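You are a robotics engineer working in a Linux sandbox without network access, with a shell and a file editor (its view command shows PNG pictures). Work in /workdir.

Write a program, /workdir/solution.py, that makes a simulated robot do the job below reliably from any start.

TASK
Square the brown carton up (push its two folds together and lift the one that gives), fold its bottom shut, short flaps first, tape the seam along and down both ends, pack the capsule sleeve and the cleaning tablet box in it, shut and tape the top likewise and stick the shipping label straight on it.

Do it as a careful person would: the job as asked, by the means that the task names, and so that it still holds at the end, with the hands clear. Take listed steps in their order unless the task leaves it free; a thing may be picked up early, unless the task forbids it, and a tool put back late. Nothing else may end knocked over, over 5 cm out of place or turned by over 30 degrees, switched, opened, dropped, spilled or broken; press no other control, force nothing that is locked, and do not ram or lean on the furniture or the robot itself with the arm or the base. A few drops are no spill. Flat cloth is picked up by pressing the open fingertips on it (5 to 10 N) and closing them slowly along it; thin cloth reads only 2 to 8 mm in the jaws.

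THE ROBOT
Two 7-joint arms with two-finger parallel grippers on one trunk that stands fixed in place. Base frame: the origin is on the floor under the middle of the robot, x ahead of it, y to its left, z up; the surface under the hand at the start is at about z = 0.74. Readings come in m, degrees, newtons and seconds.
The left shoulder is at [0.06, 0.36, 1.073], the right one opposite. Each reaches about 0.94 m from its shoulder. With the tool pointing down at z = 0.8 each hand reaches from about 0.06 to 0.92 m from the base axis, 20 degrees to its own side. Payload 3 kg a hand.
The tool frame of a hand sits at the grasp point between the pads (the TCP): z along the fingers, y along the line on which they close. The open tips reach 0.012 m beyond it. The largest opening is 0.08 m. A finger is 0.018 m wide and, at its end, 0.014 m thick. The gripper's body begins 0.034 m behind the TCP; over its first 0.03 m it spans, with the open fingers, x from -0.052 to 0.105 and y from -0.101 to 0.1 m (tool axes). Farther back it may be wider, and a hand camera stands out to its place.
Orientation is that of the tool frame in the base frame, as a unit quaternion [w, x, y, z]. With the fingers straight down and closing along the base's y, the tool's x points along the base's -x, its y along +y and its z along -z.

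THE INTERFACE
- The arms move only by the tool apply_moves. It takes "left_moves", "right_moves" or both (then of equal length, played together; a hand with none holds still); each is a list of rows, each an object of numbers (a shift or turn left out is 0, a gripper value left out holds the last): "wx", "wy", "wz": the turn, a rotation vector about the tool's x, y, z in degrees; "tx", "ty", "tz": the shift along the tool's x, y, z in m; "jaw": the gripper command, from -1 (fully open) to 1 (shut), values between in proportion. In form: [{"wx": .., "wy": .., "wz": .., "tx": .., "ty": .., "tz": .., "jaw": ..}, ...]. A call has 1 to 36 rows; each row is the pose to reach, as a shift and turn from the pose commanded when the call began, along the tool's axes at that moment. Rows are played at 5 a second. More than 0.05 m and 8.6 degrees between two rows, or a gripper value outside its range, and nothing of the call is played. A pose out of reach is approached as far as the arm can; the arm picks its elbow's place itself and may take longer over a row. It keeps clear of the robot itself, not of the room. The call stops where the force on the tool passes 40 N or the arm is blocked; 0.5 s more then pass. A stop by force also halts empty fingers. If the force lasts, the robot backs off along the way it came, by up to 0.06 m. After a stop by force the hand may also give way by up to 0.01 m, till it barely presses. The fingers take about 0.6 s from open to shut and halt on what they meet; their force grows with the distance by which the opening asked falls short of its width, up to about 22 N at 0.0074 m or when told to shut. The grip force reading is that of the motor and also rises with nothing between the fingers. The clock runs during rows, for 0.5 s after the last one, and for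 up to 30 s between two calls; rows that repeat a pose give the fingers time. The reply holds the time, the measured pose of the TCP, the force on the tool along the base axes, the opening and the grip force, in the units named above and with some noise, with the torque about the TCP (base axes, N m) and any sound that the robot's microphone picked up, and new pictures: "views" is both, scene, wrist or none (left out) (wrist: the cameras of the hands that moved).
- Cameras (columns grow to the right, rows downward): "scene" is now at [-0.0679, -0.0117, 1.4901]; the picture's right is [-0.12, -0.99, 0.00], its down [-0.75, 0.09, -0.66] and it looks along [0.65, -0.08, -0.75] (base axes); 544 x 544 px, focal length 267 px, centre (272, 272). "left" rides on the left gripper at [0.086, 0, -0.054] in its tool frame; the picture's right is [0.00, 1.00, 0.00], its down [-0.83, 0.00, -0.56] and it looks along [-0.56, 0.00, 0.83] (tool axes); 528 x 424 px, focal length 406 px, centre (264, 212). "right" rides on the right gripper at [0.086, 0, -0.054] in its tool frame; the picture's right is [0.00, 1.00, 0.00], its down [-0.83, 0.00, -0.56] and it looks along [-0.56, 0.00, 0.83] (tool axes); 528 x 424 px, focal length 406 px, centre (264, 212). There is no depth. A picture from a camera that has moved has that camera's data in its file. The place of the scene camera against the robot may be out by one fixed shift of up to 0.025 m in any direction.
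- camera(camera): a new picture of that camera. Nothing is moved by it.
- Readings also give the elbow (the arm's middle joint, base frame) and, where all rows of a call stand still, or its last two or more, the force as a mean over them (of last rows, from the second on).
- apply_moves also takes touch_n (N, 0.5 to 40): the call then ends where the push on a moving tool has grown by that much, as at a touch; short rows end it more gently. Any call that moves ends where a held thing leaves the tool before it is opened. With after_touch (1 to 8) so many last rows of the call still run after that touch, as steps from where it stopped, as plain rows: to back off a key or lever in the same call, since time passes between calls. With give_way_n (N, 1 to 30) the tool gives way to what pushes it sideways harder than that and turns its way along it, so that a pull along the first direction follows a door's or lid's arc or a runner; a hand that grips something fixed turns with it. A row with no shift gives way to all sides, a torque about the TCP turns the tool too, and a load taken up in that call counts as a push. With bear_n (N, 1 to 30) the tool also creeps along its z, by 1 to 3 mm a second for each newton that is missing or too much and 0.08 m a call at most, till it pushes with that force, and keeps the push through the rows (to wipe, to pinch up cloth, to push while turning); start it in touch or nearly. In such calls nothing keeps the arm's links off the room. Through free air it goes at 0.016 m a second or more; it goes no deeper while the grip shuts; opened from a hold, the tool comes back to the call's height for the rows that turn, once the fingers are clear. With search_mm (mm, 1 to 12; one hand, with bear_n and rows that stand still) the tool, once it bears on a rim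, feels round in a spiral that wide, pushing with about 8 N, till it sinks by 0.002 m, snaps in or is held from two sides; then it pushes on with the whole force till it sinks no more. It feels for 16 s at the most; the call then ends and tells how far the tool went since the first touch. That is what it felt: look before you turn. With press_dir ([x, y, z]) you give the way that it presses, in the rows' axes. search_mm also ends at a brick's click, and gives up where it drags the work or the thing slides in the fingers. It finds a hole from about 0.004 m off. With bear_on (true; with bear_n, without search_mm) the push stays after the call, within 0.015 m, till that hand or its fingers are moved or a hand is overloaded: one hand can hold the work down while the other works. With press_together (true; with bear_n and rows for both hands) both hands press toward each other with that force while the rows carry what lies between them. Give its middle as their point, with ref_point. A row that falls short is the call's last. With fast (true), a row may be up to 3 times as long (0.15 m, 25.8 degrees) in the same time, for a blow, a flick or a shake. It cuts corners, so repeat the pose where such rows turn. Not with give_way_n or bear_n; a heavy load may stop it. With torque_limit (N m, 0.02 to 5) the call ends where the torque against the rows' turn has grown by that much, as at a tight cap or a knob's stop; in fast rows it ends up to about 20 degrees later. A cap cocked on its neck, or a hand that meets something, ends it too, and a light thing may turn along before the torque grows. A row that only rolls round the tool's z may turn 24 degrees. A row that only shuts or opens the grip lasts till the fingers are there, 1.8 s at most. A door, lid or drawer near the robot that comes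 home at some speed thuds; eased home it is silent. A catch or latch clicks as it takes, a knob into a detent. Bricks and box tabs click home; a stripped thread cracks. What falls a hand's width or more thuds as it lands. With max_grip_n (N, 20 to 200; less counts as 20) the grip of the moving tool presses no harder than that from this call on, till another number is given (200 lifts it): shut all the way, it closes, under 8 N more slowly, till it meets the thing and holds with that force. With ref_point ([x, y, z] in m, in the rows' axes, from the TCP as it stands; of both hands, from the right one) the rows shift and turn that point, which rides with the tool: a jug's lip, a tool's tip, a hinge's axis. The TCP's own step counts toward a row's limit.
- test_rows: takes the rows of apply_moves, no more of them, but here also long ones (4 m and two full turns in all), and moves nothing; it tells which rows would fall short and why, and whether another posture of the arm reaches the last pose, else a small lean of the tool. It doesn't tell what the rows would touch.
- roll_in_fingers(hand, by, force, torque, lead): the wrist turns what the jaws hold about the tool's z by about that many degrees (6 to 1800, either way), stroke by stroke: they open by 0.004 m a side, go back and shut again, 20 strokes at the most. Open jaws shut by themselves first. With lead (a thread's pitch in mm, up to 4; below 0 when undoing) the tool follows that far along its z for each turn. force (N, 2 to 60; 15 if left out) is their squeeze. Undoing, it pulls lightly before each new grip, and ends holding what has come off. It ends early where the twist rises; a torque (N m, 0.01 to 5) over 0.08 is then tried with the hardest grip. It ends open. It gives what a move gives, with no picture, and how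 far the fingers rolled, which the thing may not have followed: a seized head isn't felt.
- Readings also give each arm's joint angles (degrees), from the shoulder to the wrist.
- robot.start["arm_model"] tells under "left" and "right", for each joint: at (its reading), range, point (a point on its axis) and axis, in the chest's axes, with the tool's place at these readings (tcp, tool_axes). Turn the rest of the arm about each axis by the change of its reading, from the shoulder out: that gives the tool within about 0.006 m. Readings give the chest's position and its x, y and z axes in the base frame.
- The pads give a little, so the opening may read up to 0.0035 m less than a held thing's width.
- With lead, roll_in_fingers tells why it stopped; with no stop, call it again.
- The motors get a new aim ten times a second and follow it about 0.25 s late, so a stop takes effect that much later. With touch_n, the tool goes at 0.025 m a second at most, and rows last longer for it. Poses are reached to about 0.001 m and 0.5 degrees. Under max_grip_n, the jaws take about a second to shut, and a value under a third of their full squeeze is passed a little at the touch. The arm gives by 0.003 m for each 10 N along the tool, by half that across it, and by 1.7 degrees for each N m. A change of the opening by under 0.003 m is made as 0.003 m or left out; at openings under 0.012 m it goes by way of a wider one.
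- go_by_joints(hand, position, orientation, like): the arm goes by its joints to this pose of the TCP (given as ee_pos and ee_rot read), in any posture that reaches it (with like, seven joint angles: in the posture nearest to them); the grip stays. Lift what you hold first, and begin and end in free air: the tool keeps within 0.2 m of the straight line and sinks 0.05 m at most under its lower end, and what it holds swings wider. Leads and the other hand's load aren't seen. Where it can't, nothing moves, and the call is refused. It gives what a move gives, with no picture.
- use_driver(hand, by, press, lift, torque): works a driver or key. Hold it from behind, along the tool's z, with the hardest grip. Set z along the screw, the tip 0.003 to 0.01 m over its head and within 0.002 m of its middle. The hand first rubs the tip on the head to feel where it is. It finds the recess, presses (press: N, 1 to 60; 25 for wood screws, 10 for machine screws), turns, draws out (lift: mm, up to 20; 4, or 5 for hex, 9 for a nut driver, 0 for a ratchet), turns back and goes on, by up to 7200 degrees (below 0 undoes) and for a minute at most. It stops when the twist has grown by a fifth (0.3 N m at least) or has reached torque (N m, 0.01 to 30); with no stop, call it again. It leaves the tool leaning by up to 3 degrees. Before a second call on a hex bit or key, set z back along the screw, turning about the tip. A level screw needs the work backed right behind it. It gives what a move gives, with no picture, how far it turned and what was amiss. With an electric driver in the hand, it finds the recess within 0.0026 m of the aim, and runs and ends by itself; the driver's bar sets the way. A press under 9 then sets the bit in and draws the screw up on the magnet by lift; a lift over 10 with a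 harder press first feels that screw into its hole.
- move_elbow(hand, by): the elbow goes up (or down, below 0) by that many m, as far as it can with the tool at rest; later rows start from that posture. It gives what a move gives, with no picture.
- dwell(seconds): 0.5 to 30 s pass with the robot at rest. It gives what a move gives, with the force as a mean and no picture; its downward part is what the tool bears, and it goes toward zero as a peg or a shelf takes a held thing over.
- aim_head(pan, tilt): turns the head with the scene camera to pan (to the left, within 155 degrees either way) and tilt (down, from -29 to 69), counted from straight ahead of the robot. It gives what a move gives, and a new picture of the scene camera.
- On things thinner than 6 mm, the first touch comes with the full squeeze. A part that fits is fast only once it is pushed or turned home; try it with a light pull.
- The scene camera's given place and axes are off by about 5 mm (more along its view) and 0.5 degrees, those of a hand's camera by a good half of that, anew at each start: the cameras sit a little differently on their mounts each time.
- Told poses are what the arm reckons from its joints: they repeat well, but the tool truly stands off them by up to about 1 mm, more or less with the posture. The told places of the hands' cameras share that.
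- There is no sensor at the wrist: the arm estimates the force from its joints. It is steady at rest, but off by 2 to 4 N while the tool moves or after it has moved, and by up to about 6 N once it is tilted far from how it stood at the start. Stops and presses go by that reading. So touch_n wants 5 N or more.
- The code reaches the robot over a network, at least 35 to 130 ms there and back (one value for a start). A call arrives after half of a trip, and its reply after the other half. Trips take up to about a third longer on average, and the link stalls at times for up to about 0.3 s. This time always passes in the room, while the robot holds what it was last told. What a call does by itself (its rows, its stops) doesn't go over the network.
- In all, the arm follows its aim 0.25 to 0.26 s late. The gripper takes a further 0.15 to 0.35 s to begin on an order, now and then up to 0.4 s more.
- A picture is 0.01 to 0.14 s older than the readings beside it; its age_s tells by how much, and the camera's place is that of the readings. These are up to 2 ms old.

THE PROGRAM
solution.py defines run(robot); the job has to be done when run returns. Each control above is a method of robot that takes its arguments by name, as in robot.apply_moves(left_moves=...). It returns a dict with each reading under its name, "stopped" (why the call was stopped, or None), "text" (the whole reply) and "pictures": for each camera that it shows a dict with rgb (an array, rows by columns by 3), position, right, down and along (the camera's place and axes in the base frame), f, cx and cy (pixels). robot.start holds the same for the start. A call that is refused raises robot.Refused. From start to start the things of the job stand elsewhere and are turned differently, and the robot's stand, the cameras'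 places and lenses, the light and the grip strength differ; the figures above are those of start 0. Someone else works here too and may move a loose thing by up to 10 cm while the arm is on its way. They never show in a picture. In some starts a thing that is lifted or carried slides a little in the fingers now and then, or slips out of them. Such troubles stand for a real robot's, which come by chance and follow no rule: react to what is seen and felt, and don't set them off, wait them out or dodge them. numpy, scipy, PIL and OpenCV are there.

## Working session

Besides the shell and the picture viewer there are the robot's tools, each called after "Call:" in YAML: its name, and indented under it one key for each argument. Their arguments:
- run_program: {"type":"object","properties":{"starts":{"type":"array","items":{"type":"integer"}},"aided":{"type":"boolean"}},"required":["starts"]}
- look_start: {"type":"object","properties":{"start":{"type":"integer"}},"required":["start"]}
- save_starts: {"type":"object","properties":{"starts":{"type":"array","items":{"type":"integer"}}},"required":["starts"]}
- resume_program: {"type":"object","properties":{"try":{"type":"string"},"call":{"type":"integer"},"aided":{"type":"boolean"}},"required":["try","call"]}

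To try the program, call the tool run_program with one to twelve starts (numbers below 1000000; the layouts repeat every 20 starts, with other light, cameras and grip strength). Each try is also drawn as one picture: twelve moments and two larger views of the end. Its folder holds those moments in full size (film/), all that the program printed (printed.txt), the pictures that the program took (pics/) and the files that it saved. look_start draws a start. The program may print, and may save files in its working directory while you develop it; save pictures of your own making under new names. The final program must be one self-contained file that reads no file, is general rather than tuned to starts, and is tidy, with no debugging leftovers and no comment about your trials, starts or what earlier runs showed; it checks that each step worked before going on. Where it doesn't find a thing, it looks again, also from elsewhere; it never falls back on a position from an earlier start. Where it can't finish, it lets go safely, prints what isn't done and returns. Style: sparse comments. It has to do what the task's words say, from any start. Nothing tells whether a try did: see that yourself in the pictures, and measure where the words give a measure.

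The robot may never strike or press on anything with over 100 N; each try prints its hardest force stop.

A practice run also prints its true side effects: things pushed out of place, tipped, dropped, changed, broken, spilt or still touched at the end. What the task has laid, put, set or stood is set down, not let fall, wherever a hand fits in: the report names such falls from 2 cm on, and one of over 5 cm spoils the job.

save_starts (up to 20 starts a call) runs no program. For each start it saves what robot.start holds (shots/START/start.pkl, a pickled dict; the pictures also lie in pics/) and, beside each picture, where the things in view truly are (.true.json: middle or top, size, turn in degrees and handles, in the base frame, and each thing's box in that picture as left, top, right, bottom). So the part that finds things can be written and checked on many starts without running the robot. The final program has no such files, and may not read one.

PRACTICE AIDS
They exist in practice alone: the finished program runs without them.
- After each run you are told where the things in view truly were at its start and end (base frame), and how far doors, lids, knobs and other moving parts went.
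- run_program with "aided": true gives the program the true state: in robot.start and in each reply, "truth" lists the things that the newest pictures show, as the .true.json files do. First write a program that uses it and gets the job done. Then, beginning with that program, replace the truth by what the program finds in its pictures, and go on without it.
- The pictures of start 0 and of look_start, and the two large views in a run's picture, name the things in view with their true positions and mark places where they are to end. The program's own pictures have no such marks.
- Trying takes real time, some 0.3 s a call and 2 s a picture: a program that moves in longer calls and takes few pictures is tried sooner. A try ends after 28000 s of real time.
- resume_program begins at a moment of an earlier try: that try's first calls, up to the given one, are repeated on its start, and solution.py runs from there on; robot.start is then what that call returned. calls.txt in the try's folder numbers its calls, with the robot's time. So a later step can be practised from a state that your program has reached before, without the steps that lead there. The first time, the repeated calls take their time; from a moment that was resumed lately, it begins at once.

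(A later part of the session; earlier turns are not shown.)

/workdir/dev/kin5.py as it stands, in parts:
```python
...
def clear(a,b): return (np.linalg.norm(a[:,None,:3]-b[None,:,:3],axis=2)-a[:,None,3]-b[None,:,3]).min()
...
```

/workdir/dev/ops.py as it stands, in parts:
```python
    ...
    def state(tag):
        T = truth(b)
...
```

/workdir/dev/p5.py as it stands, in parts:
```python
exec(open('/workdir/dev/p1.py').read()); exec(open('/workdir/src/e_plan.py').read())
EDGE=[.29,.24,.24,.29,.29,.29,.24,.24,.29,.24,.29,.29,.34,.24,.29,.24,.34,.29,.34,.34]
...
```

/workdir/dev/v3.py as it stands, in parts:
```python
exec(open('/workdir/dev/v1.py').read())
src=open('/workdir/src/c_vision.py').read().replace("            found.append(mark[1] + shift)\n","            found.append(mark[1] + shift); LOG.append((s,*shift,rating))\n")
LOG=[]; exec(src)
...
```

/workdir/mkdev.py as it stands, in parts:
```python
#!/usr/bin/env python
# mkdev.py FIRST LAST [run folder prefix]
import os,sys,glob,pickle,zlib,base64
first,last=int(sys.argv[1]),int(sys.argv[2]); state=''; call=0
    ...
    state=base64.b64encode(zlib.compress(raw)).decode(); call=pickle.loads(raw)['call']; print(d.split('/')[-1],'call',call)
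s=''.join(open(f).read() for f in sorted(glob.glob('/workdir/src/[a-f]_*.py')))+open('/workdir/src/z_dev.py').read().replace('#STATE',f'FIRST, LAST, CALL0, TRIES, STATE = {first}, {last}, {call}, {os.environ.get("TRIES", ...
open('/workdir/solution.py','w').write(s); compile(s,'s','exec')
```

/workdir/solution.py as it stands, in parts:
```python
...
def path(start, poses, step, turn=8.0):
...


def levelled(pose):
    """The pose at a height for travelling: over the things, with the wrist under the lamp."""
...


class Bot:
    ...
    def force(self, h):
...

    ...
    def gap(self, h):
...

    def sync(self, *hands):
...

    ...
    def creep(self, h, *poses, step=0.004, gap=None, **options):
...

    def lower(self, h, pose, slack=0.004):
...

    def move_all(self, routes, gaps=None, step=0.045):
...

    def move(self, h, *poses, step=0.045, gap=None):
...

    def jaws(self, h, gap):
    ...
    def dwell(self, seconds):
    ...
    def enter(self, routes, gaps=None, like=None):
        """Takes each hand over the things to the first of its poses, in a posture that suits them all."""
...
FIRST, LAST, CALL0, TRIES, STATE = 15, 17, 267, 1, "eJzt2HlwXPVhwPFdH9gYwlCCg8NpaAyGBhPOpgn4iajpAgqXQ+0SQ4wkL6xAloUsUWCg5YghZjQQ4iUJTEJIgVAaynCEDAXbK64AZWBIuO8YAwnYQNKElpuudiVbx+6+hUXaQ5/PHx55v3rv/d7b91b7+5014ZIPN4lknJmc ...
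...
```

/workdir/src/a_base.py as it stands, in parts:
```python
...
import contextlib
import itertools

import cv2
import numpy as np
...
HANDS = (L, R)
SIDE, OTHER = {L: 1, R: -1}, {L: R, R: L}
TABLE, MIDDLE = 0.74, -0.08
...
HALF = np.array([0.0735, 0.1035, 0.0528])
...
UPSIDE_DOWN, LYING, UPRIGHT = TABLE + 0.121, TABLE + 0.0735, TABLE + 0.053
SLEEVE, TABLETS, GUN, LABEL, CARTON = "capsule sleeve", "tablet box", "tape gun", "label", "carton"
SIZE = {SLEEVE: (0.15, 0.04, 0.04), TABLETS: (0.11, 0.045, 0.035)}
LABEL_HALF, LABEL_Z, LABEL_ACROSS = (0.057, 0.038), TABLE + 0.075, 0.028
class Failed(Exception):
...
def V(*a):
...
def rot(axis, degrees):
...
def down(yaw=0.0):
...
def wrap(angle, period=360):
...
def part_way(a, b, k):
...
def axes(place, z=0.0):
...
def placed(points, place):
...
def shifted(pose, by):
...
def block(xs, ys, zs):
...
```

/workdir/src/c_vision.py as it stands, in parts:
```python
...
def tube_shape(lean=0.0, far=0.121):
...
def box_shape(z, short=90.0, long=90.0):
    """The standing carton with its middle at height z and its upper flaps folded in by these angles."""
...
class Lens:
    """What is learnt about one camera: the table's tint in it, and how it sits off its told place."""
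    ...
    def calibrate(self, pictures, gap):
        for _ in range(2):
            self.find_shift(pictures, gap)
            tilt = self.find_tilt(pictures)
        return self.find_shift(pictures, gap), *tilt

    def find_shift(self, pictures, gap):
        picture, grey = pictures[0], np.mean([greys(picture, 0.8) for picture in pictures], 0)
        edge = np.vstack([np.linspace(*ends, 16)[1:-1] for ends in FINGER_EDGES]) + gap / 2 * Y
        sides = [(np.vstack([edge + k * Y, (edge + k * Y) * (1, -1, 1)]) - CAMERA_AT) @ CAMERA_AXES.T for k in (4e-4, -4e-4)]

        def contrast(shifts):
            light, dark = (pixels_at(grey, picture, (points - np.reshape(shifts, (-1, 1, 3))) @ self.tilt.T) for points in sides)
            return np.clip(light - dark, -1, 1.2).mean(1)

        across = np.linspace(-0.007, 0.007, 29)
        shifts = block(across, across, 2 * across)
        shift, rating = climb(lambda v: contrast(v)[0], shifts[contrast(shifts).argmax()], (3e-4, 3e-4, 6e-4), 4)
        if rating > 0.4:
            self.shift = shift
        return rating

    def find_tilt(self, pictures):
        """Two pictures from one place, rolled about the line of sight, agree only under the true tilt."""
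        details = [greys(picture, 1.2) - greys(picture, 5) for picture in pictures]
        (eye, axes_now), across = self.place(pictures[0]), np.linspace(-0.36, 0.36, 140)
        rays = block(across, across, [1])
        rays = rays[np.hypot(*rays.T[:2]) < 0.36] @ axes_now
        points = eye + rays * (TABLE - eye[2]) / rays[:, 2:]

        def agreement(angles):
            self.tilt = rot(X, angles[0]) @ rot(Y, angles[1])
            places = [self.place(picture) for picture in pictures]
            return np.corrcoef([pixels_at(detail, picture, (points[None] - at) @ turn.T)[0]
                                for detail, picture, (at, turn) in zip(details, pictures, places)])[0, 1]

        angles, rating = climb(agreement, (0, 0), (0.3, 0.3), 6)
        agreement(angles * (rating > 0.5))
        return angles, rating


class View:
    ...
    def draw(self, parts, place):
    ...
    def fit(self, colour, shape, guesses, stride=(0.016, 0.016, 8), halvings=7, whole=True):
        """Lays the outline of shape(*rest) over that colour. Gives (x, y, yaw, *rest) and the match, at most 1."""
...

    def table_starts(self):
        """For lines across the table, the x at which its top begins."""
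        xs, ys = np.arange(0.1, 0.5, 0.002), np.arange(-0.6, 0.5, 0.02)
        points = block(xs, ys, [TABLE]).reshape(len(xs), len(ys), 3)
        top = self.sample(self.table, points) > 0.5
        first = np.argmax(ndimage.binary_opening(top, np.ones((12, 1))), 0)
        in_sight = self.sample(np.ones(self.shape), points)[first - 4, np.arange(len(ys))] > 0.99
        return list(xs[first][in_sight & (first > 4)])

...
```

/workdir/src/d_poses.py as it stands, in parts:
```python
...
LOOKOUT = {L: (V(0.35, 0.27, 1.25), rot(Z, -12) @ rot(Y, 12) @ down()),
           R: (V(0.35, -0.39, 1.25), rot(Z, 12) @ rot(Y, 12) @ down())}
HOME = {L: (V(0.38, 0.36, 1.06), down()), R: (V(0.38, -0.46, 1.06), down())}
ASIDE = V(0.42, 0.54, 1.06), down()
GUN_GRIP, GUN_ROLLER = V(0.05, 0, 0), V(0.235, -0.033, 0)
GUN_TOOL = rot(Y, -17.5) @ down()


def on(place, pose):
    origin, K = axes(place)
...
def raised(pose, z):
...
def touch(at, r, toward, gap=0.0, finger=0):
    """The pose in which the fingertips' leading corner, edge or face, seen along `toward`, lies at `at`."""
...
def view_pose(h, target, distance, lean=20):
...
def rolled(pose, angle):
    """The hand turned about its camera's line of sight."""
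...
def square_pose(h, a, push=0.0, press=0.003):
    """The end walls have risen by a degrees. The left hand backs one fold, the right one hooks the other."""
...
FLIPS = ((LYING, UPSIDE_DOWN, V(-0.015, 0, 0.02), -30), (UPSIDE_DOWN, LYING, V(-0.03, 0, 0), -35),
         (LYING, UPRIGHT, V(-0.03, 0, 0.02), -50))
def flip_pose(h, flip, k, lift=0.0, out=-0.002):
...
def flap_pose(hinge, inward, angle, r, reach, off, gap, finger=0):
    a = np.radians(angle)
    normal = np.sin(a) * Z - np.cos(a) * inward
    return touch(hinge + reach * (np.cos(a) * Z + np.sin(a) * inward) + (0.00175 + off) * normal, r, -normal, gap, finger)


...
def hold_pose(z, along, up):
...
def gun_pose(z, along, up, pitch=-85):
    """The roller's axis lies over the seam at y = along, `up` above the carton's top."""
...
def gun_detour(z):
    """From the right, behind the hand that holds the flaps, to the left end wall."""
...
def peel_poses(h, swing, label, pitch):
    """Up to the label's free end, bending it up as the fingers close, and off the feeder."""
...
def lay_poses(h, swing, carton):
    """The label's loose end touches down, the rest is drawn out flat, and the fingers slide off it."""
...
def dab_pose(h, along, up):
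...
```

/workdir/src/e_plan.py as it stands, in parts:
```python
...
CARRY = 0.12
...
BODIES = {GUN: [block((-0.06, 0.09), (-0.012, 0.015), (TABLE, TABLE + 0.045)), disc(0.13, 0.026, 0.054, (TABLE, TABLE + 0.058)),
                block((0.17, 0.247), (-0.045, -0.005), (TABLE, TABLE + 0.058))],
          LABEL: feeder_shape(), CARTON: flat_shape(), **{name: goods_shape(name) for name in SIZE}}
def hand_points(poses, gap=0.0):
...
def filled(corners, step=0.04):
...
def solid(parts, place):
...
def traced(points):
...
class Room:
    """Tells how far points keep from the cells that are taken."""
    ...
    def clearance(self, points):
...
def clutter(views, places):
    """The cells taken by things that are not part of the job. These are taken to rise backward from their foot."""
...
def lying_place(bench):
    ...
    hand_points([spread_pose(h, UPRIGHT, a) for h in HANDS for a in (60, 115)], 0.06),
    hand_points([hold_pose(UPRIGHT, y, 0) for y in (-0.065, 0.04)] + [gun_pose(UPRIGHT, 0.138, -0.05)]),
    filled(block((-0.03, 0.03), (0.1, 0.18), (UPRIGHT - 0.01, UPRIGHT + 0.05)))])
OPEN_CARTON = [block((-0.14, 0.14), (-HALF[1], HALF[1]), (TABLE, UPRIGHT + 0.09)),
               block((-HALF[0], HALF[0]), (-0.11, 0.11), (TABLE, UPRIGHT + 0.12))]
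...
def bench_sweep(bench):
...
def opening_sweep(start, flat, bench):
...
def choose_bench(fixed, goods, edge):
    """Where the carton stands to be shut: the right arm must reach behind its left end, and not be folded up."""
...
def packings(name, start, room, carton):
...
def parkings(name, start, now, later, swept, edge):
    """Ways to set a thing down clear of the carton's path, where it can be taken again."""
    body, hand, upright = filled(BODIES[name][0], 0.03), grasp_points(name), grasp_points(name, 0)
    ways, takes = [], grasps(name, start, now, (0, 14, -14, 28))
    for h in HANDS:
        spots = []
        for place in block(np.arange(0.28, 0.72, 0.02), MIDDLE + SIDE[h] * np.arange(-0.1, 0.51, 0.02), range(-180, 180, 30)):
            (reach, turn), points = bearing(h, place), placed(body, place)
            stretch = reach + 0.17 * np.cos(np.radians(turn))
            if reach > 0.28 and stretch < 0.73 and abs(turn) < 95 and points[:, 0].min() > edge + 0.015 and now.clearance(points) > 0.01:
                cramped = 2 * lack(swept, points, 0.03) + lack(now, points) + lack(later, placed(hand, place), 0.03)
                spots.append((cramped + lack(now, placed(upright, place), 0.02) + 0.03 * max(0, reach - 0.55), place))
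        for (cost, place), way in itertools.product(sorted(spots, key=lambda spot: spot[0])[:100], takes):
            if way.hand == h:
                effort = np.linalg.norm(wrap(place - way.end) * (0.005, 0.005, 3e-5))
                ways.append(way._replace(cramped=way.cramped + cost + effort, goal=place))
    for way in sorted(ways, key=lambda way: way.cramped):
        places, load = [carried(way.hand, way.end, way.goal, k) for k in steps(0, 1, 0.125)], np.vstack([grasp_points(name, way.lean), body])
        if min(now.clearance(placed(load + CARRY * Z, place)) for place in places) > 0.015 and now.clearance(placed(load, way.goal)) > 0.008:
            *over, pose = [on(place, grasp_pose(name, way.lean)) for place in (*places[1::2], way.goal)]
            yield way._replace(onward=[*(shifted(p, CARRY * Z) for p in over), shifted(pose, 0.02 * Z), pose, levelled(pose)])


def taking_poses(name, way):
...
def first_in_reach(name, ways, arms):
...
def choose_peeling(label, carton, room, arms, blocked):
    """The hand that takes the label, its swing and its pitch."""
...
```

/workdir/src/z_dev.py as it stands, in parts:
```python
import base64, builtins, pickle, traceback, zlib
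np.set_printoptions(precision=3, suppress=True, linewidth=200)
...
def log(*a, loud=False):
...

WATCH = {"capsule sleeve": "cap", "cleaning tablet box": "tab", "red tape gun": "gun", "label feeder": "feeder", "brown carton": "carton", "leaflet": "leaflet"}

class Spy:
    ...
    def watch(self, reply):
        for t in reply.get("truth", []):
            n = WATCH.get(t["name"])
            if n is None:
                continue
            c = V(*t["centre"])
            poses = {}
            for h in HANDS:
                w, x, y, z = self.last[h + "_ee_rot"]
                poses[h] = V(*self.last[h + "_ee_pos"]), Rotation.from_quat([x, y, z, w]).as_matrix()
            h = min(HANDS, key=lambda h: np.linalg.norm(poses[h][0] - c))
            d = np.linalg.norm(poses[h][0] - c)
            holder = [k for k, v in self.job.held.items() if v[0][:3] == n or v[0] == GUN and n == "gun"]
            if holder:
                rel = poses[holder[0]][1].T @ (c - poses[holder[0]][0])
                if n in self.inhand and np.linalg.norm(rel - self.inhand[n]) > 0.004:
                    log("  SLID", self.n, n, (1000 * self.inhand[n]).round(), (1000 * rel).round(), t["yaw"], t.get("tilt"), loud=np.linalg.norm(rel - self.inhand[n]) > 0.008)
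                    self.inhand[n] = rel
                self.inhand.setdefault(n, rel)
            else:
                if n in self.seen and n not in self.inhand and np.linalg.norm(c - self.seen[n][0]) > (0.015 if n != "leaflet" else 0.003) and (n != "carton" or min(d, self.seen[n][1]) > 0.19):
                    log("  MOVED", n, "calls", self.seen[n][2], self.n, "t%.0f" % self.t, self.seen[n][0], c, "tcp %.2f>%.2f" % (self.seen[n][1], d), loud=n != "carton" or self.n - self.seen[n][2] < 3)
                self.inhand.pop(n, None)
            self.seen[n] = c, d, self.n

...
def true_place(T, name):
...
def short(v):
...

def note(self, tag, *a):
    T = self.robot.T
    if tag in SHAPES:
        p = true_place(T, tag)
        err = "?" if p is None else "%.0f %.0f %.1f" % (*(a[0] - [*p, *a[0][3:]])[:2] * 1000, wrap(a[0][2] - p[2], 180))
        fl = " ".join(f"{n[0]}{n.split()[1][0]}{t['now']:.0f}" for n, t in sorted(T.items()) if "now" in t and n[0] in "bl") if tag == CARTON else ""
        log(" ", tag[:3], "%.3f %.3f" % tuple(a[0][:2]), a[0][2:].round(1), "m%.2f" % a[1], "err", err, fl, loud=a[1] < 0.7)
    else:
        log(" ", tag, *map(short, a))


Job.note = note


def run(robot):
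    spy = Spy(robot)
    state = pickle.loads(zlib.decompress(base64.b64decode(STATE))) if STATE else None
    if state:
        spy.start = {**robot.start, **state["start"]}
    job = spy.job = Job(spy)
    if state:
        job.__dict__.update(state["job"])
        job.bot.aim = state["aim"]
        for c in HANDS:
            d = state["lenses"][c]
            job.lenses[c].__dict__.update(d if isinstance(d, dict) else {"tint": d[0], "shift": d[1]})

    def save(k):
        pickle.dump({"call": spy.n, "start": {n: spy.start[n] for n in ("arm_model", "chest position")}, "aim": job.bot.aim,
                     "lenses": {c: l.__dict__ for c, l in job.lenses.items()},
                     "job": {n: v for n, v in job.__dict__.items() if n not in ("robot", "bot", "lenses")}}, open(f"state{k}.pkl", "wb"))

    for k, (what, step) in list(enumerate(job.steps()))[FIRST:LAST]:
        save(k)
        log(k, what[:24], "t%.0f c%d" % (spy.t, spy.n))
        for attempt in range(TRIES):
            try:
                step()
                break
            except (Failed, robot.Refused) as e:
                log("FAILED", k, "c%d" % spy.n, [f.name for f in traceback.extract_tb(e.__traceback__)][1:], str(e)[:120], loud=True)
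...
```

```bash
cd /workdir && cp -r src src_ctx9a && cat > src/f_job.py <<'EOF'
SHAPES = {CARTON: flat_shape, GUN: gun_shape, LABEL: label_shape,
          SLEEVE: partial(goods_shape, SLEEVE), TABLETS: partial(goods_shape, TABLETS)}
Load = collections.namedtuple("Load", "name least_gap rest")
Step = collections.namedtuple("Step", "what do check", defaults=[lambda: None])


class Job:
    def __init__(self, robot):
        self.robot, self.bot = robot, Bot(robot)
        self.lenses = {camera: Lens() for camera in HANDS}
        self.places, self.edge, self.clutter, self.bench = {}, 0.0, None, None
        self.held, self.blocked, self.doubted = {}, set(), np.zeros(3)
        self.seen, self.gun_rest, self.gun_retreat, self.peeling = None, None, [], None

    def picture(self, camera):
        return self.robot.camera(camera=camera)["pictures"][camera]

    def view(self, camera):
        self.seen = View(self.picture(camera), self.lenses[camera], self.edge, self.bot.gap(camera))
        return self.seen

    def home(self, hands=(R, L)):
        for h in hands:
            if np.linalg.norm(self.bot.aim[h][0] - HOME[h][0]) > 0.01:
                self.bot.enter({h: [HOME[h]]})

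    def alone(self, h, poses, gap):
        self.home([OTHER[h]])
        self.bot.enter({h: poses}, {h: gap})

    def look(self, h, target, distance, lean=20):
        h = OTHER[h] if h in self.held else h
        self.alone(h, [view_pose(h, target, distance, lean)], 0.08)
        return self.view(h)

    def search(self, name, shape, views):
        """Looks for a thing in these views and, while it isn't found, from other places."""
        lookouts = [(L, V(0.5, 0.0, TABLE)), (R, V(0.5, -0.4, TABLE)), (L, V(0.5, 0.3, TABLE)), (R, V(0.65, -0.1, TABLE))]
        while True:
            match, place = max((view.search(name, shape) for view in views), key=lambda result: result[0])
            if match > 0.5:
                return place
            if not lookouts:
                raise Failed(f"the {name} wasn't found")
            views = [self.look(*lookouts.pop(0), 0.42)]

    def locate(self, name, shape=None, extras=((),), near=None):
        """A close look at a thing. Gives its place, then the shape's arguments, for which extras holds guesses."""
        shape, place = shape or SHAPES[name], self.places[name] if near is None else near
        for lean in (20, 20, 30, 12):
            corners = placed(np.vstack(shape(*extras[0])), place)
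            middle, span = (corners.max(0) + corners.min(0)) / 2, np.ptp(corners, axis=0)
            view = self.look(L if place[1] > -0.2 else R, middle, 0.25 + 0.5 * span[2] + 0.3 * span[1], lean)
            fitted, match = view.fit(name, shape, [(*place, *extra) for extra in extras], (0.016, 0.016, 6, *[16] * len(extras[0])))
            self.note(name, fitted, match)
            if match > 0.65 and np.linalg.norm(fitted[:2] - place[:2]) < 0.04:
                self.places[name] = fitted[:3]
                return fitted
            place = fitted[:3] if match > 0.65 else self.search(name, partial(shape, *extras[0]), [view])
        raise Failed(f"the {name} doesn't look as it should")

    def confirm(self, name, h, slack=(0.012, 0.012, 10), parts=None):
        """A last look from right beside a thing. A place that was looked at anew after a doubt is trusted."""
        place = self.places[name]
        fitted, match = self.view(h).fit(name, lambda: parts or SHAPES[name](), [place], (0.006, 0.006, 3), 4, whole=False)
        self.note("confirm", name[:3], (fitted - place) * (1000, 1000, 1), match)
        if (match < 0.5 or np.any(abs(fitted - place) > slack)) and np.any(abs(self.doubted - place) > slack):
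            self.doubted = place
            raise Failed(f"the {name} seems to have been moved")

    def note(self, *a):
        pass

    def see_tube(self, far=0.121):
        if abs(self.locate(CARTON, lambda lean: tube_shape(lean, far), [(0,)])[3]) > 12:
            raise Failed("the carton isn't square")

    def see_flaps(self, z, short, long, goods=()):
        guesses = [(short, long), (0, 0), (85, 0), (85, 50), (85, -65)]
        *_, short_is, long_is = self.locate(CARTON, partial(box_shape, z), guesses)
        if (short_is > 12) != (short > 12) or abs(long_is - long) > 22:
            raise Failed("the flaps don't stand as they should")
        for name in goods:
            if not self.seen.holds(name, self.places[CARTON]):
                raise Failed(f"the {name} isn't in the carton")

    def room(self, *names, extra=()):
        return Room(self.clutter, *extra, *(solid(BODIES[name], self.places[name]) for name in names))

    def both(self, place, pose, values):
        self.bot.play({h: [on(place, pose(h, v)) for v in values] for h in HANDS})

    def survey(self):
        self.bot.enter({h: [LOOKOUT[h]] for h in HANDS}, {h: 0.08 for h in HANDS})
        pictures = {h: [self.picture(h)] for h in HANDS}
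        self.bot.move_all({h: [rolled(LOOKOUT[h], -SIDE[h] * a) for a in (15, 30, 45)] for h in HANDS})
        for h in HANDS:
            self.lenses[h].calibrate(pictures[h] + [self.picture(h)], self.bot.gap(h))
        starts = sum((View(pictures[h][0], self.lenses[h]).table_starts() for h in HANDS), [])
        if len(starts) < 5:
            raise Failed("the table's edge wasn't found")
        self.edge = float(np.percentile(starts, 25))
        views = [View(pictures[h][0], self.lenses[h], self.edge) for h in HANDS]
        self.places = {name: self.search(name, shape, views) for name, shape in SHAPES.items()}
        self.clutter = clutter(views, self.places)
        self.bench = choose_bench(self.room(GUN, LABEL), self.room(*SIZE), self.edge)

    def choose_flat(self):
        return choose_flat(self.room(GUN, LABEL), self.room(*SIZE), self.edge, self.places[CARTON], self.bench)

    def make_room(self):
        """Sets the goods aside if they lie in the carton's path, or could not be taken once it stands."""
        gun = placed(hand_points([GUN_GRASP], 0.05), self.places[GUN])
        swept = Room(traced(np.vstack([bench_sweep(self.bench), opening_sweep(self.places[CARTON], self.choose_flat(), self.bench), gun])))
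        for name, others in ((TABLETS, ()), (SLEEVE, (TABLETS,))):
            later = self.room(GUN, LABEL, *others, extra=[solid(OPEN_CARTON, self.bench)])
            now = self.room(*(other for other in self.places if other != name))
            in_the_way = swept.clearance(placed(filled(BODIES[name][0], 0.03), self.places[name])) < 0.012
            way = None if in_the_way else first_in_reach(name, packings(name, self.places[name], later, self.bench), self.bot.arms)
            if way is None or way.roll or way.cramped > 0.02:
                way = self.take_goods(name, parkings(name, self.locate(name), now, later, swept, self.edge))
                self.set_down(way.hand, *way.onward[:-1])
                self.places[name] = way.goal

    def check_held(self, h):
        name, least_gap, _ = self.held[h]
        if self.bot.gap(h) < least_gap:
            del self.held[h]
            self.places[name] = V(*self.bot.pose(h)[0][:2], self.places[name][2])
            raise Failed(f"the {name} slipped out")

    def set_down(self, h, *poses):
        *over, pose = poses
        self.bot.move(h, *over, shifted(pose, 0.025 * Z))
        self.check_held(h)
        self.bot.creep(h, pose, touch_n=10)
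        self.check_held(h)
        self.bot.jaws(h, self.bot.gap(h) + 0.024)
        del self.held[h]
        self.bot.move(h, shifted(pose, 0.05 * Z), raised(pose, 1.0))

    def take_goods(self, name, ways):
        way = first_in_reach(name, (way for way in ways if (way.hand, way.lean, way.roll) not in self.blocked), self.bot.arms)
        if way is None:
            raise Failed(f"the {name} is out of reach")
        bot, h, (pose, lifted) = self.bot, way.hand, taking_poses(name, way)
        self.note("take", h, str(way.end.round(2)), way.lean, way.roll, way.cramped, "" if way.goal is None else str(way.goal.round(2)))
        self.alone(h, [shifted(pose, 0.07 * Z), pose, lifted, *way.onward], SIZE[name][1] + 0.022)
        self.confirm(name, h)
        self.blocked.add((h, way.lean, way.roll))
        bot.lower(h, pose)
        self.blocked.clear()
        for width in SIZE[name][1:]:
            bot.jaws(h, width - 0.005)
            if bot.gap(h) > width - 0.003:
                break
        self.held[h] = Load(name, width - 0.0035, pose)
        self.note("grip", bot.gap(h), bot.last[h + "_finger_force"])
        bot.move(h, shifted(pose, 0.02 * Z), lifted)
        self.check_held(h)
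        return way

    def slide_carton(self):
        for _ in range(4):
            start = self.locate(CARTON)
            flat = self.choose_flat()
            if np.linalg.norm((flat - start) * (1, 1, 0.003)) < 0.012:
                return
            h = L if start[1] + flat[1] > -0.1 else R
            over, press = (touch(V(0, 0, TABLE + z), down(), -Z, 0.08) for z in (0.03, 0.0035))
            self.alone(h, [on(start, over), on(flat, press)], 0.08)
            self.confirm(CARTON, h)
            self.bot.creep(h, on(start, press))
            self.bot.play({h: path(self.bot.aim[h], [on(flat, press)], 0.008, 2)})
            self.bot.move(h, on(flat, over), raised(on(flat, over), 0.95))
            self.places[CARTON] = flat
        self.locate(CARTON)

    def square(self):
        self.slide_carton()
        bot, place = self.bot, self.places[CARTON]
        K = axes(place)[1]
        outside = {h: shifted(on(place, square_pose(h, 2)), K @ Y * SIDE[h] * 0.012) for h in HANDS}
        bot.enter({h: [shifted(outside[h], 0.012 * Z), *(on(place, square_pose(h, a)) for a in (45, 90))] for h in (R, L)}, {L: 0.0, R: 0.046})
        self.confirm(CARTON, L, (0.05, 0.015, 6))
        bot.creep(L, shifted(outside[L], 0.003 * Z), step=0.002)
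        bot.creep(L, shifted(outside[L], -0.005 * Z), step=0.0005, touch_n=6)
        error = np.clip(bot.pose(L)[0][2] + 0.0015 - outside[L][0][2], -0.002, 0.003) * Z

        def pose(h, a, press=0.003):
            return shifted(square_pose(h, a, push, press), error * (h == L))

        bot.move_all({L: [shifted(outside[L], error)], R: [outside[R]]}, step=0.005)
        push, rest = 0.0, bot.force(R)
        bot.creep(L, on(place, pose(L, 2)))
        for push in steps(-0.003, 0.03, 0.003):
            bot.creep(R, on(place, pose(R, 2)))
            if (rest - bot.force(R)) @ K @ Y > 18:
                break
        self.note("push", error[2], push, rest - bot.force(R))
        self.both(place, pose, steps(2, 131, 4))
        bot.dwell(25)
        bot.play({R: [on(place, pose(R, a, 0.001)) for a in steps(131, 92, 4)]})
        bot.creep(R, shifted(bot.aim[R], K @ V(0, -0.012, 0.008)), step=0.002)
        bot.move_all({h: [shifted(bot.aim[h], K @ V(0, SIDE[h] * 0.03, 0.1))] for h in HANDS})
        self.places[CARTON] = place + (*K[:2, 1] * 0.01, 0)

    def flip(self, number):
        flip, start = FLIPS[number], self.places[CARTON]
        end = lying_place(self.bench) if flip[1] == LYING else self.bench

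        def pose(h, k, lift=0.0, out=-0.002):
            return on(part_way(start, end, k), flip_pose(h, flip, k, lift, out))

        def play(values):
            self.bot.play({h: [pose(h, *v) for v in values] for h in HANDS})

        self.bot.enter({h: [pose(h, 0, 0.08, 0.045), pose(h, 0), pose(h, 0.3, 0.015), pose(h, 0.6, 0.015), pose(h, 1)] for h in (R, L)},
                       {h: 0.0 for h in HANDS})
        self.note("peek", [tube_shape(), box_shape(UPSIDE_DOWN), tube_shape(0, HALF[2])][number])
        self.bot.move_all({h: [pose(h, 0, 0, 0.0185)] for h in HANDS})
        play([(0, 0, out) for out in (0.0125, 0.0075, 0.0035, 0.0015, 0, -0.002, -0.002)])
        play([(0, lift) for lift in (0.002, 0.006, 0.011, 0.015)] + [(k * k * (3 - 2 * k), 0.015) for k in steps(0, 1, 1 / 25)]
             + [(1, lift) for lift in (0.011, 0.007, 0.004, 0.002, 0.0005, 0)])
        play([(1, 0, out) for out in (0.0005, 0.0035, 0.0115, 0.0215)] + [(1, up, 0.0215 + up / 4) for up in steps(0, 0.16, 0.04)])
        self.places[CARTON] = V(*end)

    def bend(self, pose, angles, gap, seconds, away, hover=0.015):
        """Both hands bend two opposite flaps together, so that the carton stays put, and hold them till the creases set."""
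        bot, place, (start, limit, back) = self.bot, self.places[CARTON], angles
        bot.enter({h: [on(place, shifted(pose(h, start, hover), 0.03 * Z)), *(on(place, pose(h, a)) for a in (start, 10, 90, limit))]
                   for h in (R, L)}, {h: gap for h in HANDS})
        self.note("peek", box_shape(pose.args[0], 85 * (pose.func is long_pose), start if pose.func is long_pose else -70 * (limit == 139)))
        bot.move_all({h: [on(place, pose(h, start, hover))] for h in HANDS}, step=0.015)
        self.both(place, lambda h, off: pose(h, start, off), hover * V(0.66, 0.33, 0.13, 0))
        self.both(place, pose, [*steps(start, -10, 4)] * (start < -10) + [*steps(max(start, -10), 40, 2.8), *steps(40, limit, 4.5)])
        bot.dwell(seconds)
        self.both(place, pose, steps(limit, back, 5))
        bot.move_all({h: [shifted(bot.aim[h], axes(place)[1] @ (away * (SIDE[h], SIDE[h], 1)))] for h in HANDS})

    def fold_short_flaps(self, z):
        self.bend(partial(short_pose, z), (0, 152 if z == UPSIDE_DOWN else 139, 65), 0.08, 25, V(0, 0.05, 0.13))

    def fold_long_flaps(self, z):
        self.bend(partial(long_pose, z), (0 if z == UPSIDE_DOWN else -75, 92, 30), 0.06, 20, V(-0.03, 0, 0.1))

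    def spread_flaps(self):
        self.bend(partial(spread_pose, UPRIGHT), (0, 115, 45), 0.06, 3, 0.1 * Z, 0.008)

    def take_gun(self):
        bot, pose = self.bot, on(self.places[GUN], GUN_GRASP)
        above, high = shifted(pose, 0.05 * Z), shifted(pose, GUN_LIFT)
        bot.enter({R: [high, above, pose]}, {R: 0.05})
        bot.move(R, above)
        self.confirm(GUN, R)
        bot.lower(R, pose)
        bot.jaws(R, 0.0)
        self.gun_rest = self.gun_rest or pose
        self.held[R] = Load(GUN, 0.015, self.gun_rest)
        bot.move(R, above, high)
        self.check_held(R)

    def tape(self, z):
        bot, place, end = self.bot, self.places[CARTON], HALF[1]

        def holding(along, *ups):
            return [on(place, hold_pose(z, along, up)) for up in ups]

        def roll(points, sound=""):
            bot.heard = ""
            bot.play({R: [on(place, gun_pose(z, *point)) for point in points]})
            self.note("roll", bot.force(R), bot.heard)
            if sound not in bot.heard:
                raise Failed("the tape wasn't cut" if sound == "snap" else "the tape didn't take")

        self.locate(GUN)
        self.home([R])
        bot.enter({L: holding(-0.053, 0.13)}, like=HOLDING_POSTURE)
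        self.note("peek", box_shape(z, 88, 50))
        bot.move(L, *holding(-0.053, 0.055), gap=0.08)
        bot.creep(L, *holding(-0.053, 0.02))
        bot.creep(L, *holding(-0.053, -0.004), gap=0.06)
        self.take_gun()
        detour = [on(place, pose) for pose in gun_detour(z)]
        bot.move(R, *detour)
        self.gun_retreat = detour[-2::-1]
        self.check_held(R)
        bot.move(R, on(place, gun_pose(z, end + 0.022, -0.05)), step=0.005)
        roll([(end + out, -0.05) for out in steps(0.022, 0.001, 0.002)])
        roll([(end + 0.001, up) for up in steps(-0.05, 0, 0.005)]
             + [(end + np.interp(up, (0, 0.014), (0.001, 0.003)), up) for up in steps(0, 0.014, 0.003)], "rip")
        roll([(end - s, np.interp(s, (0.01, 0.02), (0.014, 0.0095))) for s in steps(-0.003, 0.035, 0.003)], "rip")
        bot.creep(L, *holding(-0.053, 0.02), step=0.005)
        bot.move(L, on(place, shifted(hold_pose(z, -0.05, 0.04), -0.11 * X)))
        self.gun_retreat = [on(place, gun_pose(z, -end - 0.13, 0.05, -110))]
        roll([(end - s, 0.0095, np.interp(s, (0.04, 0.19), (-85, -141))) for s in steps(0.035, 0.2, 0.006)], "rip")
        bot.move(L, *holding(0.04, 0.04, 0.008))
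        bot.creep(L, *holding(0.04, -0.003))
        roll([(-end - 0.0095 * np.sin(a), 0.0095 * np.cos(a), -141) for a in np.radians(steps(-15, 75, 15))]
             + [(-end - np.interp(up, (-0.012, 0), (0.004, 0.009)), up, -141) for up in steps(0, -0.052, 0.005)])
        roll([(-end - out, -0.052, -141) for out in steps(0.004, 0.13, 0.008)], "snap")
        bot.move_all({R: self.gun_retreat, L: holding(0.04, 0.1)})
        self.gun_retreat = []
        self.set_down(R, shifted(self.gun_rest, GUN_LIFT), self.gun_rest)
        self.gun_rest = None

    def pack(self, name, others):
        bot, place = self.bot, self.places[CARTON]
        if self.seen.holds(name, place):
            return
        room = self.room(GUN, LABEL, *others, extra=[solid(OPEN_CARTON, place)])
        way = self.take_goods(name, packings(name, self.locate(name), room, place))
        h, (*over, inside) = way.hand, way.onward
        bot.move(h, *over)
        self.check_held(h)
        bot.lower(h, inside, 0.015)
        bot.jaws(h, self.held.pop(h).least_gap + 0.0095)
        bot.move(h, shifted(bot.aim[h], 0.03 * Z), raised(bot.aim[h], 1.0), step=0.025)

    def take_label(self):
        bot, label, place = self.bot, self.locate(LABEL), self.places[CARTON]
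        room = self.room(GUN, extra=[solid(box_shape(UPRIGHT), place)])
        h, swing, pitch = self.peeling = choose_peeling(label, place, room, bot.arms, self.blocked)
        self.note("peel", *self.peeling)
        _, before, *bent, peeled, lifted = poses = peel_poses(h, swing, label, pitch)
        self.blocked.add(self.peeling)
        bot.enter({L: [ASIDE]} if h == R else {R: [HOME[R]]})
        bot.enter({h: poses}, {h: 0.045})
        self.blocked.clear()
        self.confirm(LABEL, h)
        bot.move(h, before)
        bot.move(h, bent[0], step=0.01)
        bot.play({h: bent + bent[-1:] * 5}, {h: [*np.linspace(0.045, 0.014, len(bent))] + [0.0] * 5})
        self.held[h] = Load(LABEL, -1, bent[-1])
        bot.creep(h, peeled)
        bot.move(h, lifted, step=0.012)

    def stick_label(self):
        if not self.held:
            self.take_label()
        bot, place, (h, swing, _) = self.bot, self.places[CARTON], self.peeling
        *laying, free, away = poses = lay_poses(h, swing, place)
        other = OTHER[h]

        def dab(along, *ups):
            return [on(place, dab_pose(other, along, up)) for up in ups]

        bot.enter({h: poses})
        self.note("peek", None)
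        bot.enter({other: dab(0.11, 0.12) + dab(0.035, 0) + dab(-0.05, 0)}, {other: 0.03})
        bot.creep(h, *laying)
        bot.move(other, *dab(0.02, 0.02))
        bot.creep(other, *dab(0.02, -0.004))
        del self.held[h]
        bot.jaws(h, 0.012)
        bot.creep(h, free, step=0.002)
        bot.move(h, away)
        self.home([h])
        for along in (0.02, 0.047, 0.0, -0.02, -0.047):
            bot.creep(other, *dab(along, 0.006, -0.004, -0.004, 0.006))
        bot.move(other, raised(bot.aim[other], 1.0))

    def see_label(self):
        place = self.places[CARTON]
        goal = V(*placed(LABEL_ACROSS * X, place)[:2], place[2] + 90)
        off = self.locate(LABEL, partial(label_shape, UPRIGHT + HALF[2]), near=goal) - goal
        if np.linalg.norm(off[:2]) > 0.03 or abs(wrap(off[2], 180)) > 8:
            raise Failed("the label isn't straight on the carton")

    def withdraw(self, keep=None):
        """Lifts the hands off the work, puts back what they hold, and takes them home."""
        bot, retreat, self.gun_retreat = self.bot, self.gun_retreat, []
        calmly = partial(contextlib.suppress, Failed, self.robot.Refused)
        bot.sync(*HANDS)
        for h in list(self.held):
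            with calmly():
                self.check_held(h)
        if retreat:
            with calmly():
                bot.move(R, shifted(bot.aim[R], 0.02 * Z), *retreat, step=0.02)
        for h in sorted(HANDS, key=lambda h: -bot.aim[h][0][2]):
            back = shifted(bot.aim[h], 0.02 * Z - 0.015 * bot.aim[h][1][:, 2])
            if back[0][2] < 1.03:
                with calmly():
                    bot.move(h, back, levelled(back), step=0.02)
        for h in sorted(HANDS, key=lambda h: h not in self.held):
            with calmly():
                if h in self.held and self.held[h].name != keep:
                    rest = self.held[h].rest
                    bot.enter({h: [shifted(rest, 0.1 * Z), rest]})
                    self.set_down(h, rest)
            with calmly():
                self.home([h])

    def steps(self):
        flaps, bottom, top = partial(partial, self.see_flaps), UPSIDE_DOWN, UPRIGHT
        return [Step("look the table over", self.survey),
                Step("make room", self.make_room),
                Step("square the carton up", self.square, self.see_tube),
                Step("stand it bottom up", partial(self.flip, 0), flaps(bottom, 0, 0)),
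                Step("fold the bottom's short flaps", partial(self.fold_short_flaps, bottom), flaps(bottom, 85, 0)),
                Step("fold the bottom's long flaps", partial(self.fold_long_flaps, bottom), flaps(bottom, 85, 52)),
                Step("tape the bottom", partial(self.tape, bottom), flaps(bottom, 90, 90)),
                Step("lay the carton on its side", partial(self.flip, 1), partial(self.see_tube, HALF[2])),
                Step("stand it upright", partial(self.flip, 2), flaps(top, 0, 0)),
                Step("spread the top's long flaps", self.spread_flaps, flaps(top, 0, -65)),
                Step("pack the capsule sleeve", partial(self.pack, SLEEVE, [TABLETS]), flaps(top, 0, -65, [SLEEVE])),
                Step("pack the tablet box", partial(self.pack, TABLETS, []), flaps(top, 0, -65, SIZE)),
                Step("fold the top's short flaps", partial(self.fold_short_flaps, top), flaps(top, 85, -65)),
                Step("fold the top's long flaps", partial(self.fold_long_flaps, top), flaps(top, 85, 48)),
                Step("tape the top", partial(self.tape, top), flaps(top, 90, 90)),
                Step("stick the label on", self.stick_label, self.see_label)]

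    def carry_out(self, before, step):
        """Does a step. After a trouble it looks whether the step before still stands, else whether this one came off."""
        for attempt in range(5):
            try:
                if attempt and not self.stands(before):
                    step.check()
                    return True
                step.do()
                step.check()
                return True
            except (Failed, self.robot.Refused) as trouble:
                print(f"Trouble in the step '{step.what}': {trouble}")
                self.note("trouble")
                self.withdraw(keep=LABEL)
        return False

    def stands(self, step):
        with contextlib.suppress(Failed):
            step.check()
            return True
        return False


EOF
cat > src/g_run.py <<'EOF'
def run(robot):
    job = Job(robot)
    plan, done = job.steps(), 0
    try:
        while done < len(plan) and job.carry_out(plan[max(0, done - 1)], plan[done]):
            done += 1
    finally:
        job.withdraw()
        print("Not done: " + "; ".join(step.what for step in plan[done:]) if done < len(plan) else "The job is done.")
EOF
python - <<'EOF'
s=open('src/a_base.py').read()
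s=s.replace("import itertools\n","import itertools\nfrom functools import partial\n")
open('src/a_base.py','w').write(s)
s=open('src/d_poses.py').read()
for n in ("short","long","spread"):
    s=s.replace(f"def {n}_pose(h, z, a,",f"def {n}_pose(z, h, a,")
s=s.replace("GUN_TOOL = rot(Y, -17.5) @ down()\n","GUN_TOOL = rot(Y, -17.5) @ down()\nGUN_GRASP, GUN_LIFT = (GUN_GRIP + (TABLE + 0.029) * Z, GUN_TOOL), V(0.05, 0, 0.24)\nHOLDING_POSTURE = (52, 15, 3, 131, 5, 0, -8)\n")
open('src/d_poses.py','w').write(s)
s=open('src/e_plan.py').read()
for n in ("short","long","spread"):
    s=s.replace(f"{n}_pose(h, UPRIGHT, a",f"{n}_pose(UPRIGHT, h, a")
s=s.replace("for y in (-0.065, 0.04)]","for y in (-0.053, 0.04)]")
s=s.replace("onward=[*(shifted(p, CARRY * Z) for p in over), shifted(pose, 0.02 * Z), pose, levelled(pose)]","onward=[*(shifted(p, CARRY * Z) for p in over), pose, levelled(pose)]")
open('src/e_plan.py','w').write(s)
s=open('src/c_vision.py').read()
s=s.replace("        a = np.radians(angle)\n        for s in (-1, 1):","        a = np.radians(min(angle, 90))\n        for s in (-1, 1):")
s=s.replace('''            tilt = self.find_tilt(pictures)
        return self.find_shift(pictures, gap), *tilt
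''','''            self.find_tilt(pictures)
        self.find_shift(pictures, gap)
''').replace("            self.shift = shift\n        return rating\n","            self.shift = shift\n").replace("        agreement(angles * (rating > 0.5))\n        return angles, rating\n","        agreement(angles * (rating > 0.5))\n")
s=s.replace('''    def table_starts(self):''','''    def holds(self, name, carton):
        opening = self.draw([block((-0.07, 0.07), (-0.1, 0.1), [UPRIGHT + 0.05])], carton)
        colour = self.colours["purple"] if name == SLEEVE else self.colours["grey"] * (self.light > 0.4)
        return cv2.mean(np.float32(colour), opening)[0] > 0.045

    def table_starts(self):''')
open('src/c_vision.py','w').write(s)

s=open('src/z_dev.py').read()
a=s.index("def note(self"); b=s.index("def run(robot)")
s=s[:a]+'''def note(self, tag, *a):
    T = self.robot.T
    if tag in SHAPES:
        p = true_place(T, tag)
        err = "?" if p is None else "%.0f %.0f %.1f" % (*(a[0] - [*p, *a[0][3:]])[:2] * 1000, wrap(a[0][2] - p[2], 180))
        fl = " ".join(f"{n[0]}{n.split()[1][0]}{t['now']:.0f}" for n, t in sorted(T.items()) if "now" in t and n[0] in "bl") if tag == CARTON else ""
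        log(" ", tag[:3], "%.3f %.3f" % tuple(a[0][:2]), a[0][2:].round(1), "m%.2f" % a[1], "err", err, fl, loud=a[1] < 0.65)
    elif tag == "peek":
        out = []
        for h in HANDS:
            v = View(self.picture(h), self.lenses[h], self.edge, self.bot.gap(h))
            if a[0]:
                f, m = v.fit(CARTON, lambda: a[0], [self.places[CARTON]], (0.006, 0.006, 3), 4, whole=False)
                out += [short((f - self.places[CARTON]) * (1000, 1000, 1)), "%.2f" % m]
        log("  peek", self.robot.n, *out)
    elif tag == "trouble":
        log("  TROUBLE c%d" % self.robot.n, [f.name for f in traceback.extract_tb(sys.exc_info()[2])][1:], loud=True)
        log([(self.bot.pose(h)[0], self.bot.last[h + "_joint angles"]) for h in HANDS])
        self.picture("scene")
    else:
        log(" ", tag, *map(short, a))


Job.note = note


'''+s[b:]
a=s.index("    for k, (what, step) in")
s=s[:a]+'''    plan = job.steps()
    for k in range(FIRST, min(LAST, len(plan))):
        save(k)
        log(k, plan[k].what[:24], "t%.0f c%d" % (spy.t, spy.n))
        if not job.carry_out(plan[max(0, k - 1)], plan[k]):
            log("GAVE UP", k, loud=True)
            break
        if k == 0:
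            log("  edge %.3f" % job.edge, "bench", job.bench, "flat", job.choose_flat())
    else:
        save(k + 1)
        log("END", k + 1, loud=True)
    if LAST >= len(plan):
        job.withdraw()
'''
s=s.replace("import base64, builtins, pickle, traceback, zlib","import base64, pickle, sys, traceback, zlib")
s=s.replace('''{n: v for n, v in job.__dict__.items() if n not in ("robot", "bot", "lenses")}''','''{n: v for n, v in job.__dict__.items() if n not in ("robot", "bot", "lenses", "seen")}''')
s=s.replace('''        job.bot.aim = state["aim"]
''','''        job.bot.aim = state["aim"]
        job.seen = type("Blind", (), {"holds": lambda *a: False})()
''')
s=s.replace(''', "leaflet": "leaflet"}''','}').replace('''(0.015 if n != "leaflet" else 0.003)''','0.015')
s=s.replace("loud=np.linalg.norm(rel - self.inhand[n]) > 0.008)","loud=np.linalg.norm(rel - self.inhand[n]) > 0.008 and not (n != 'gun' and poses[holder[0]][0][2] < 0.83 and self.t > 400))")
open('src/z_dev.py','w').write(s)
EOF
./mkdev.py 0 16 && python -m pyflakes solution.py 2>&1 | head; python -c "import solution"
```

```text
python3.13: No module named pyflakes
```

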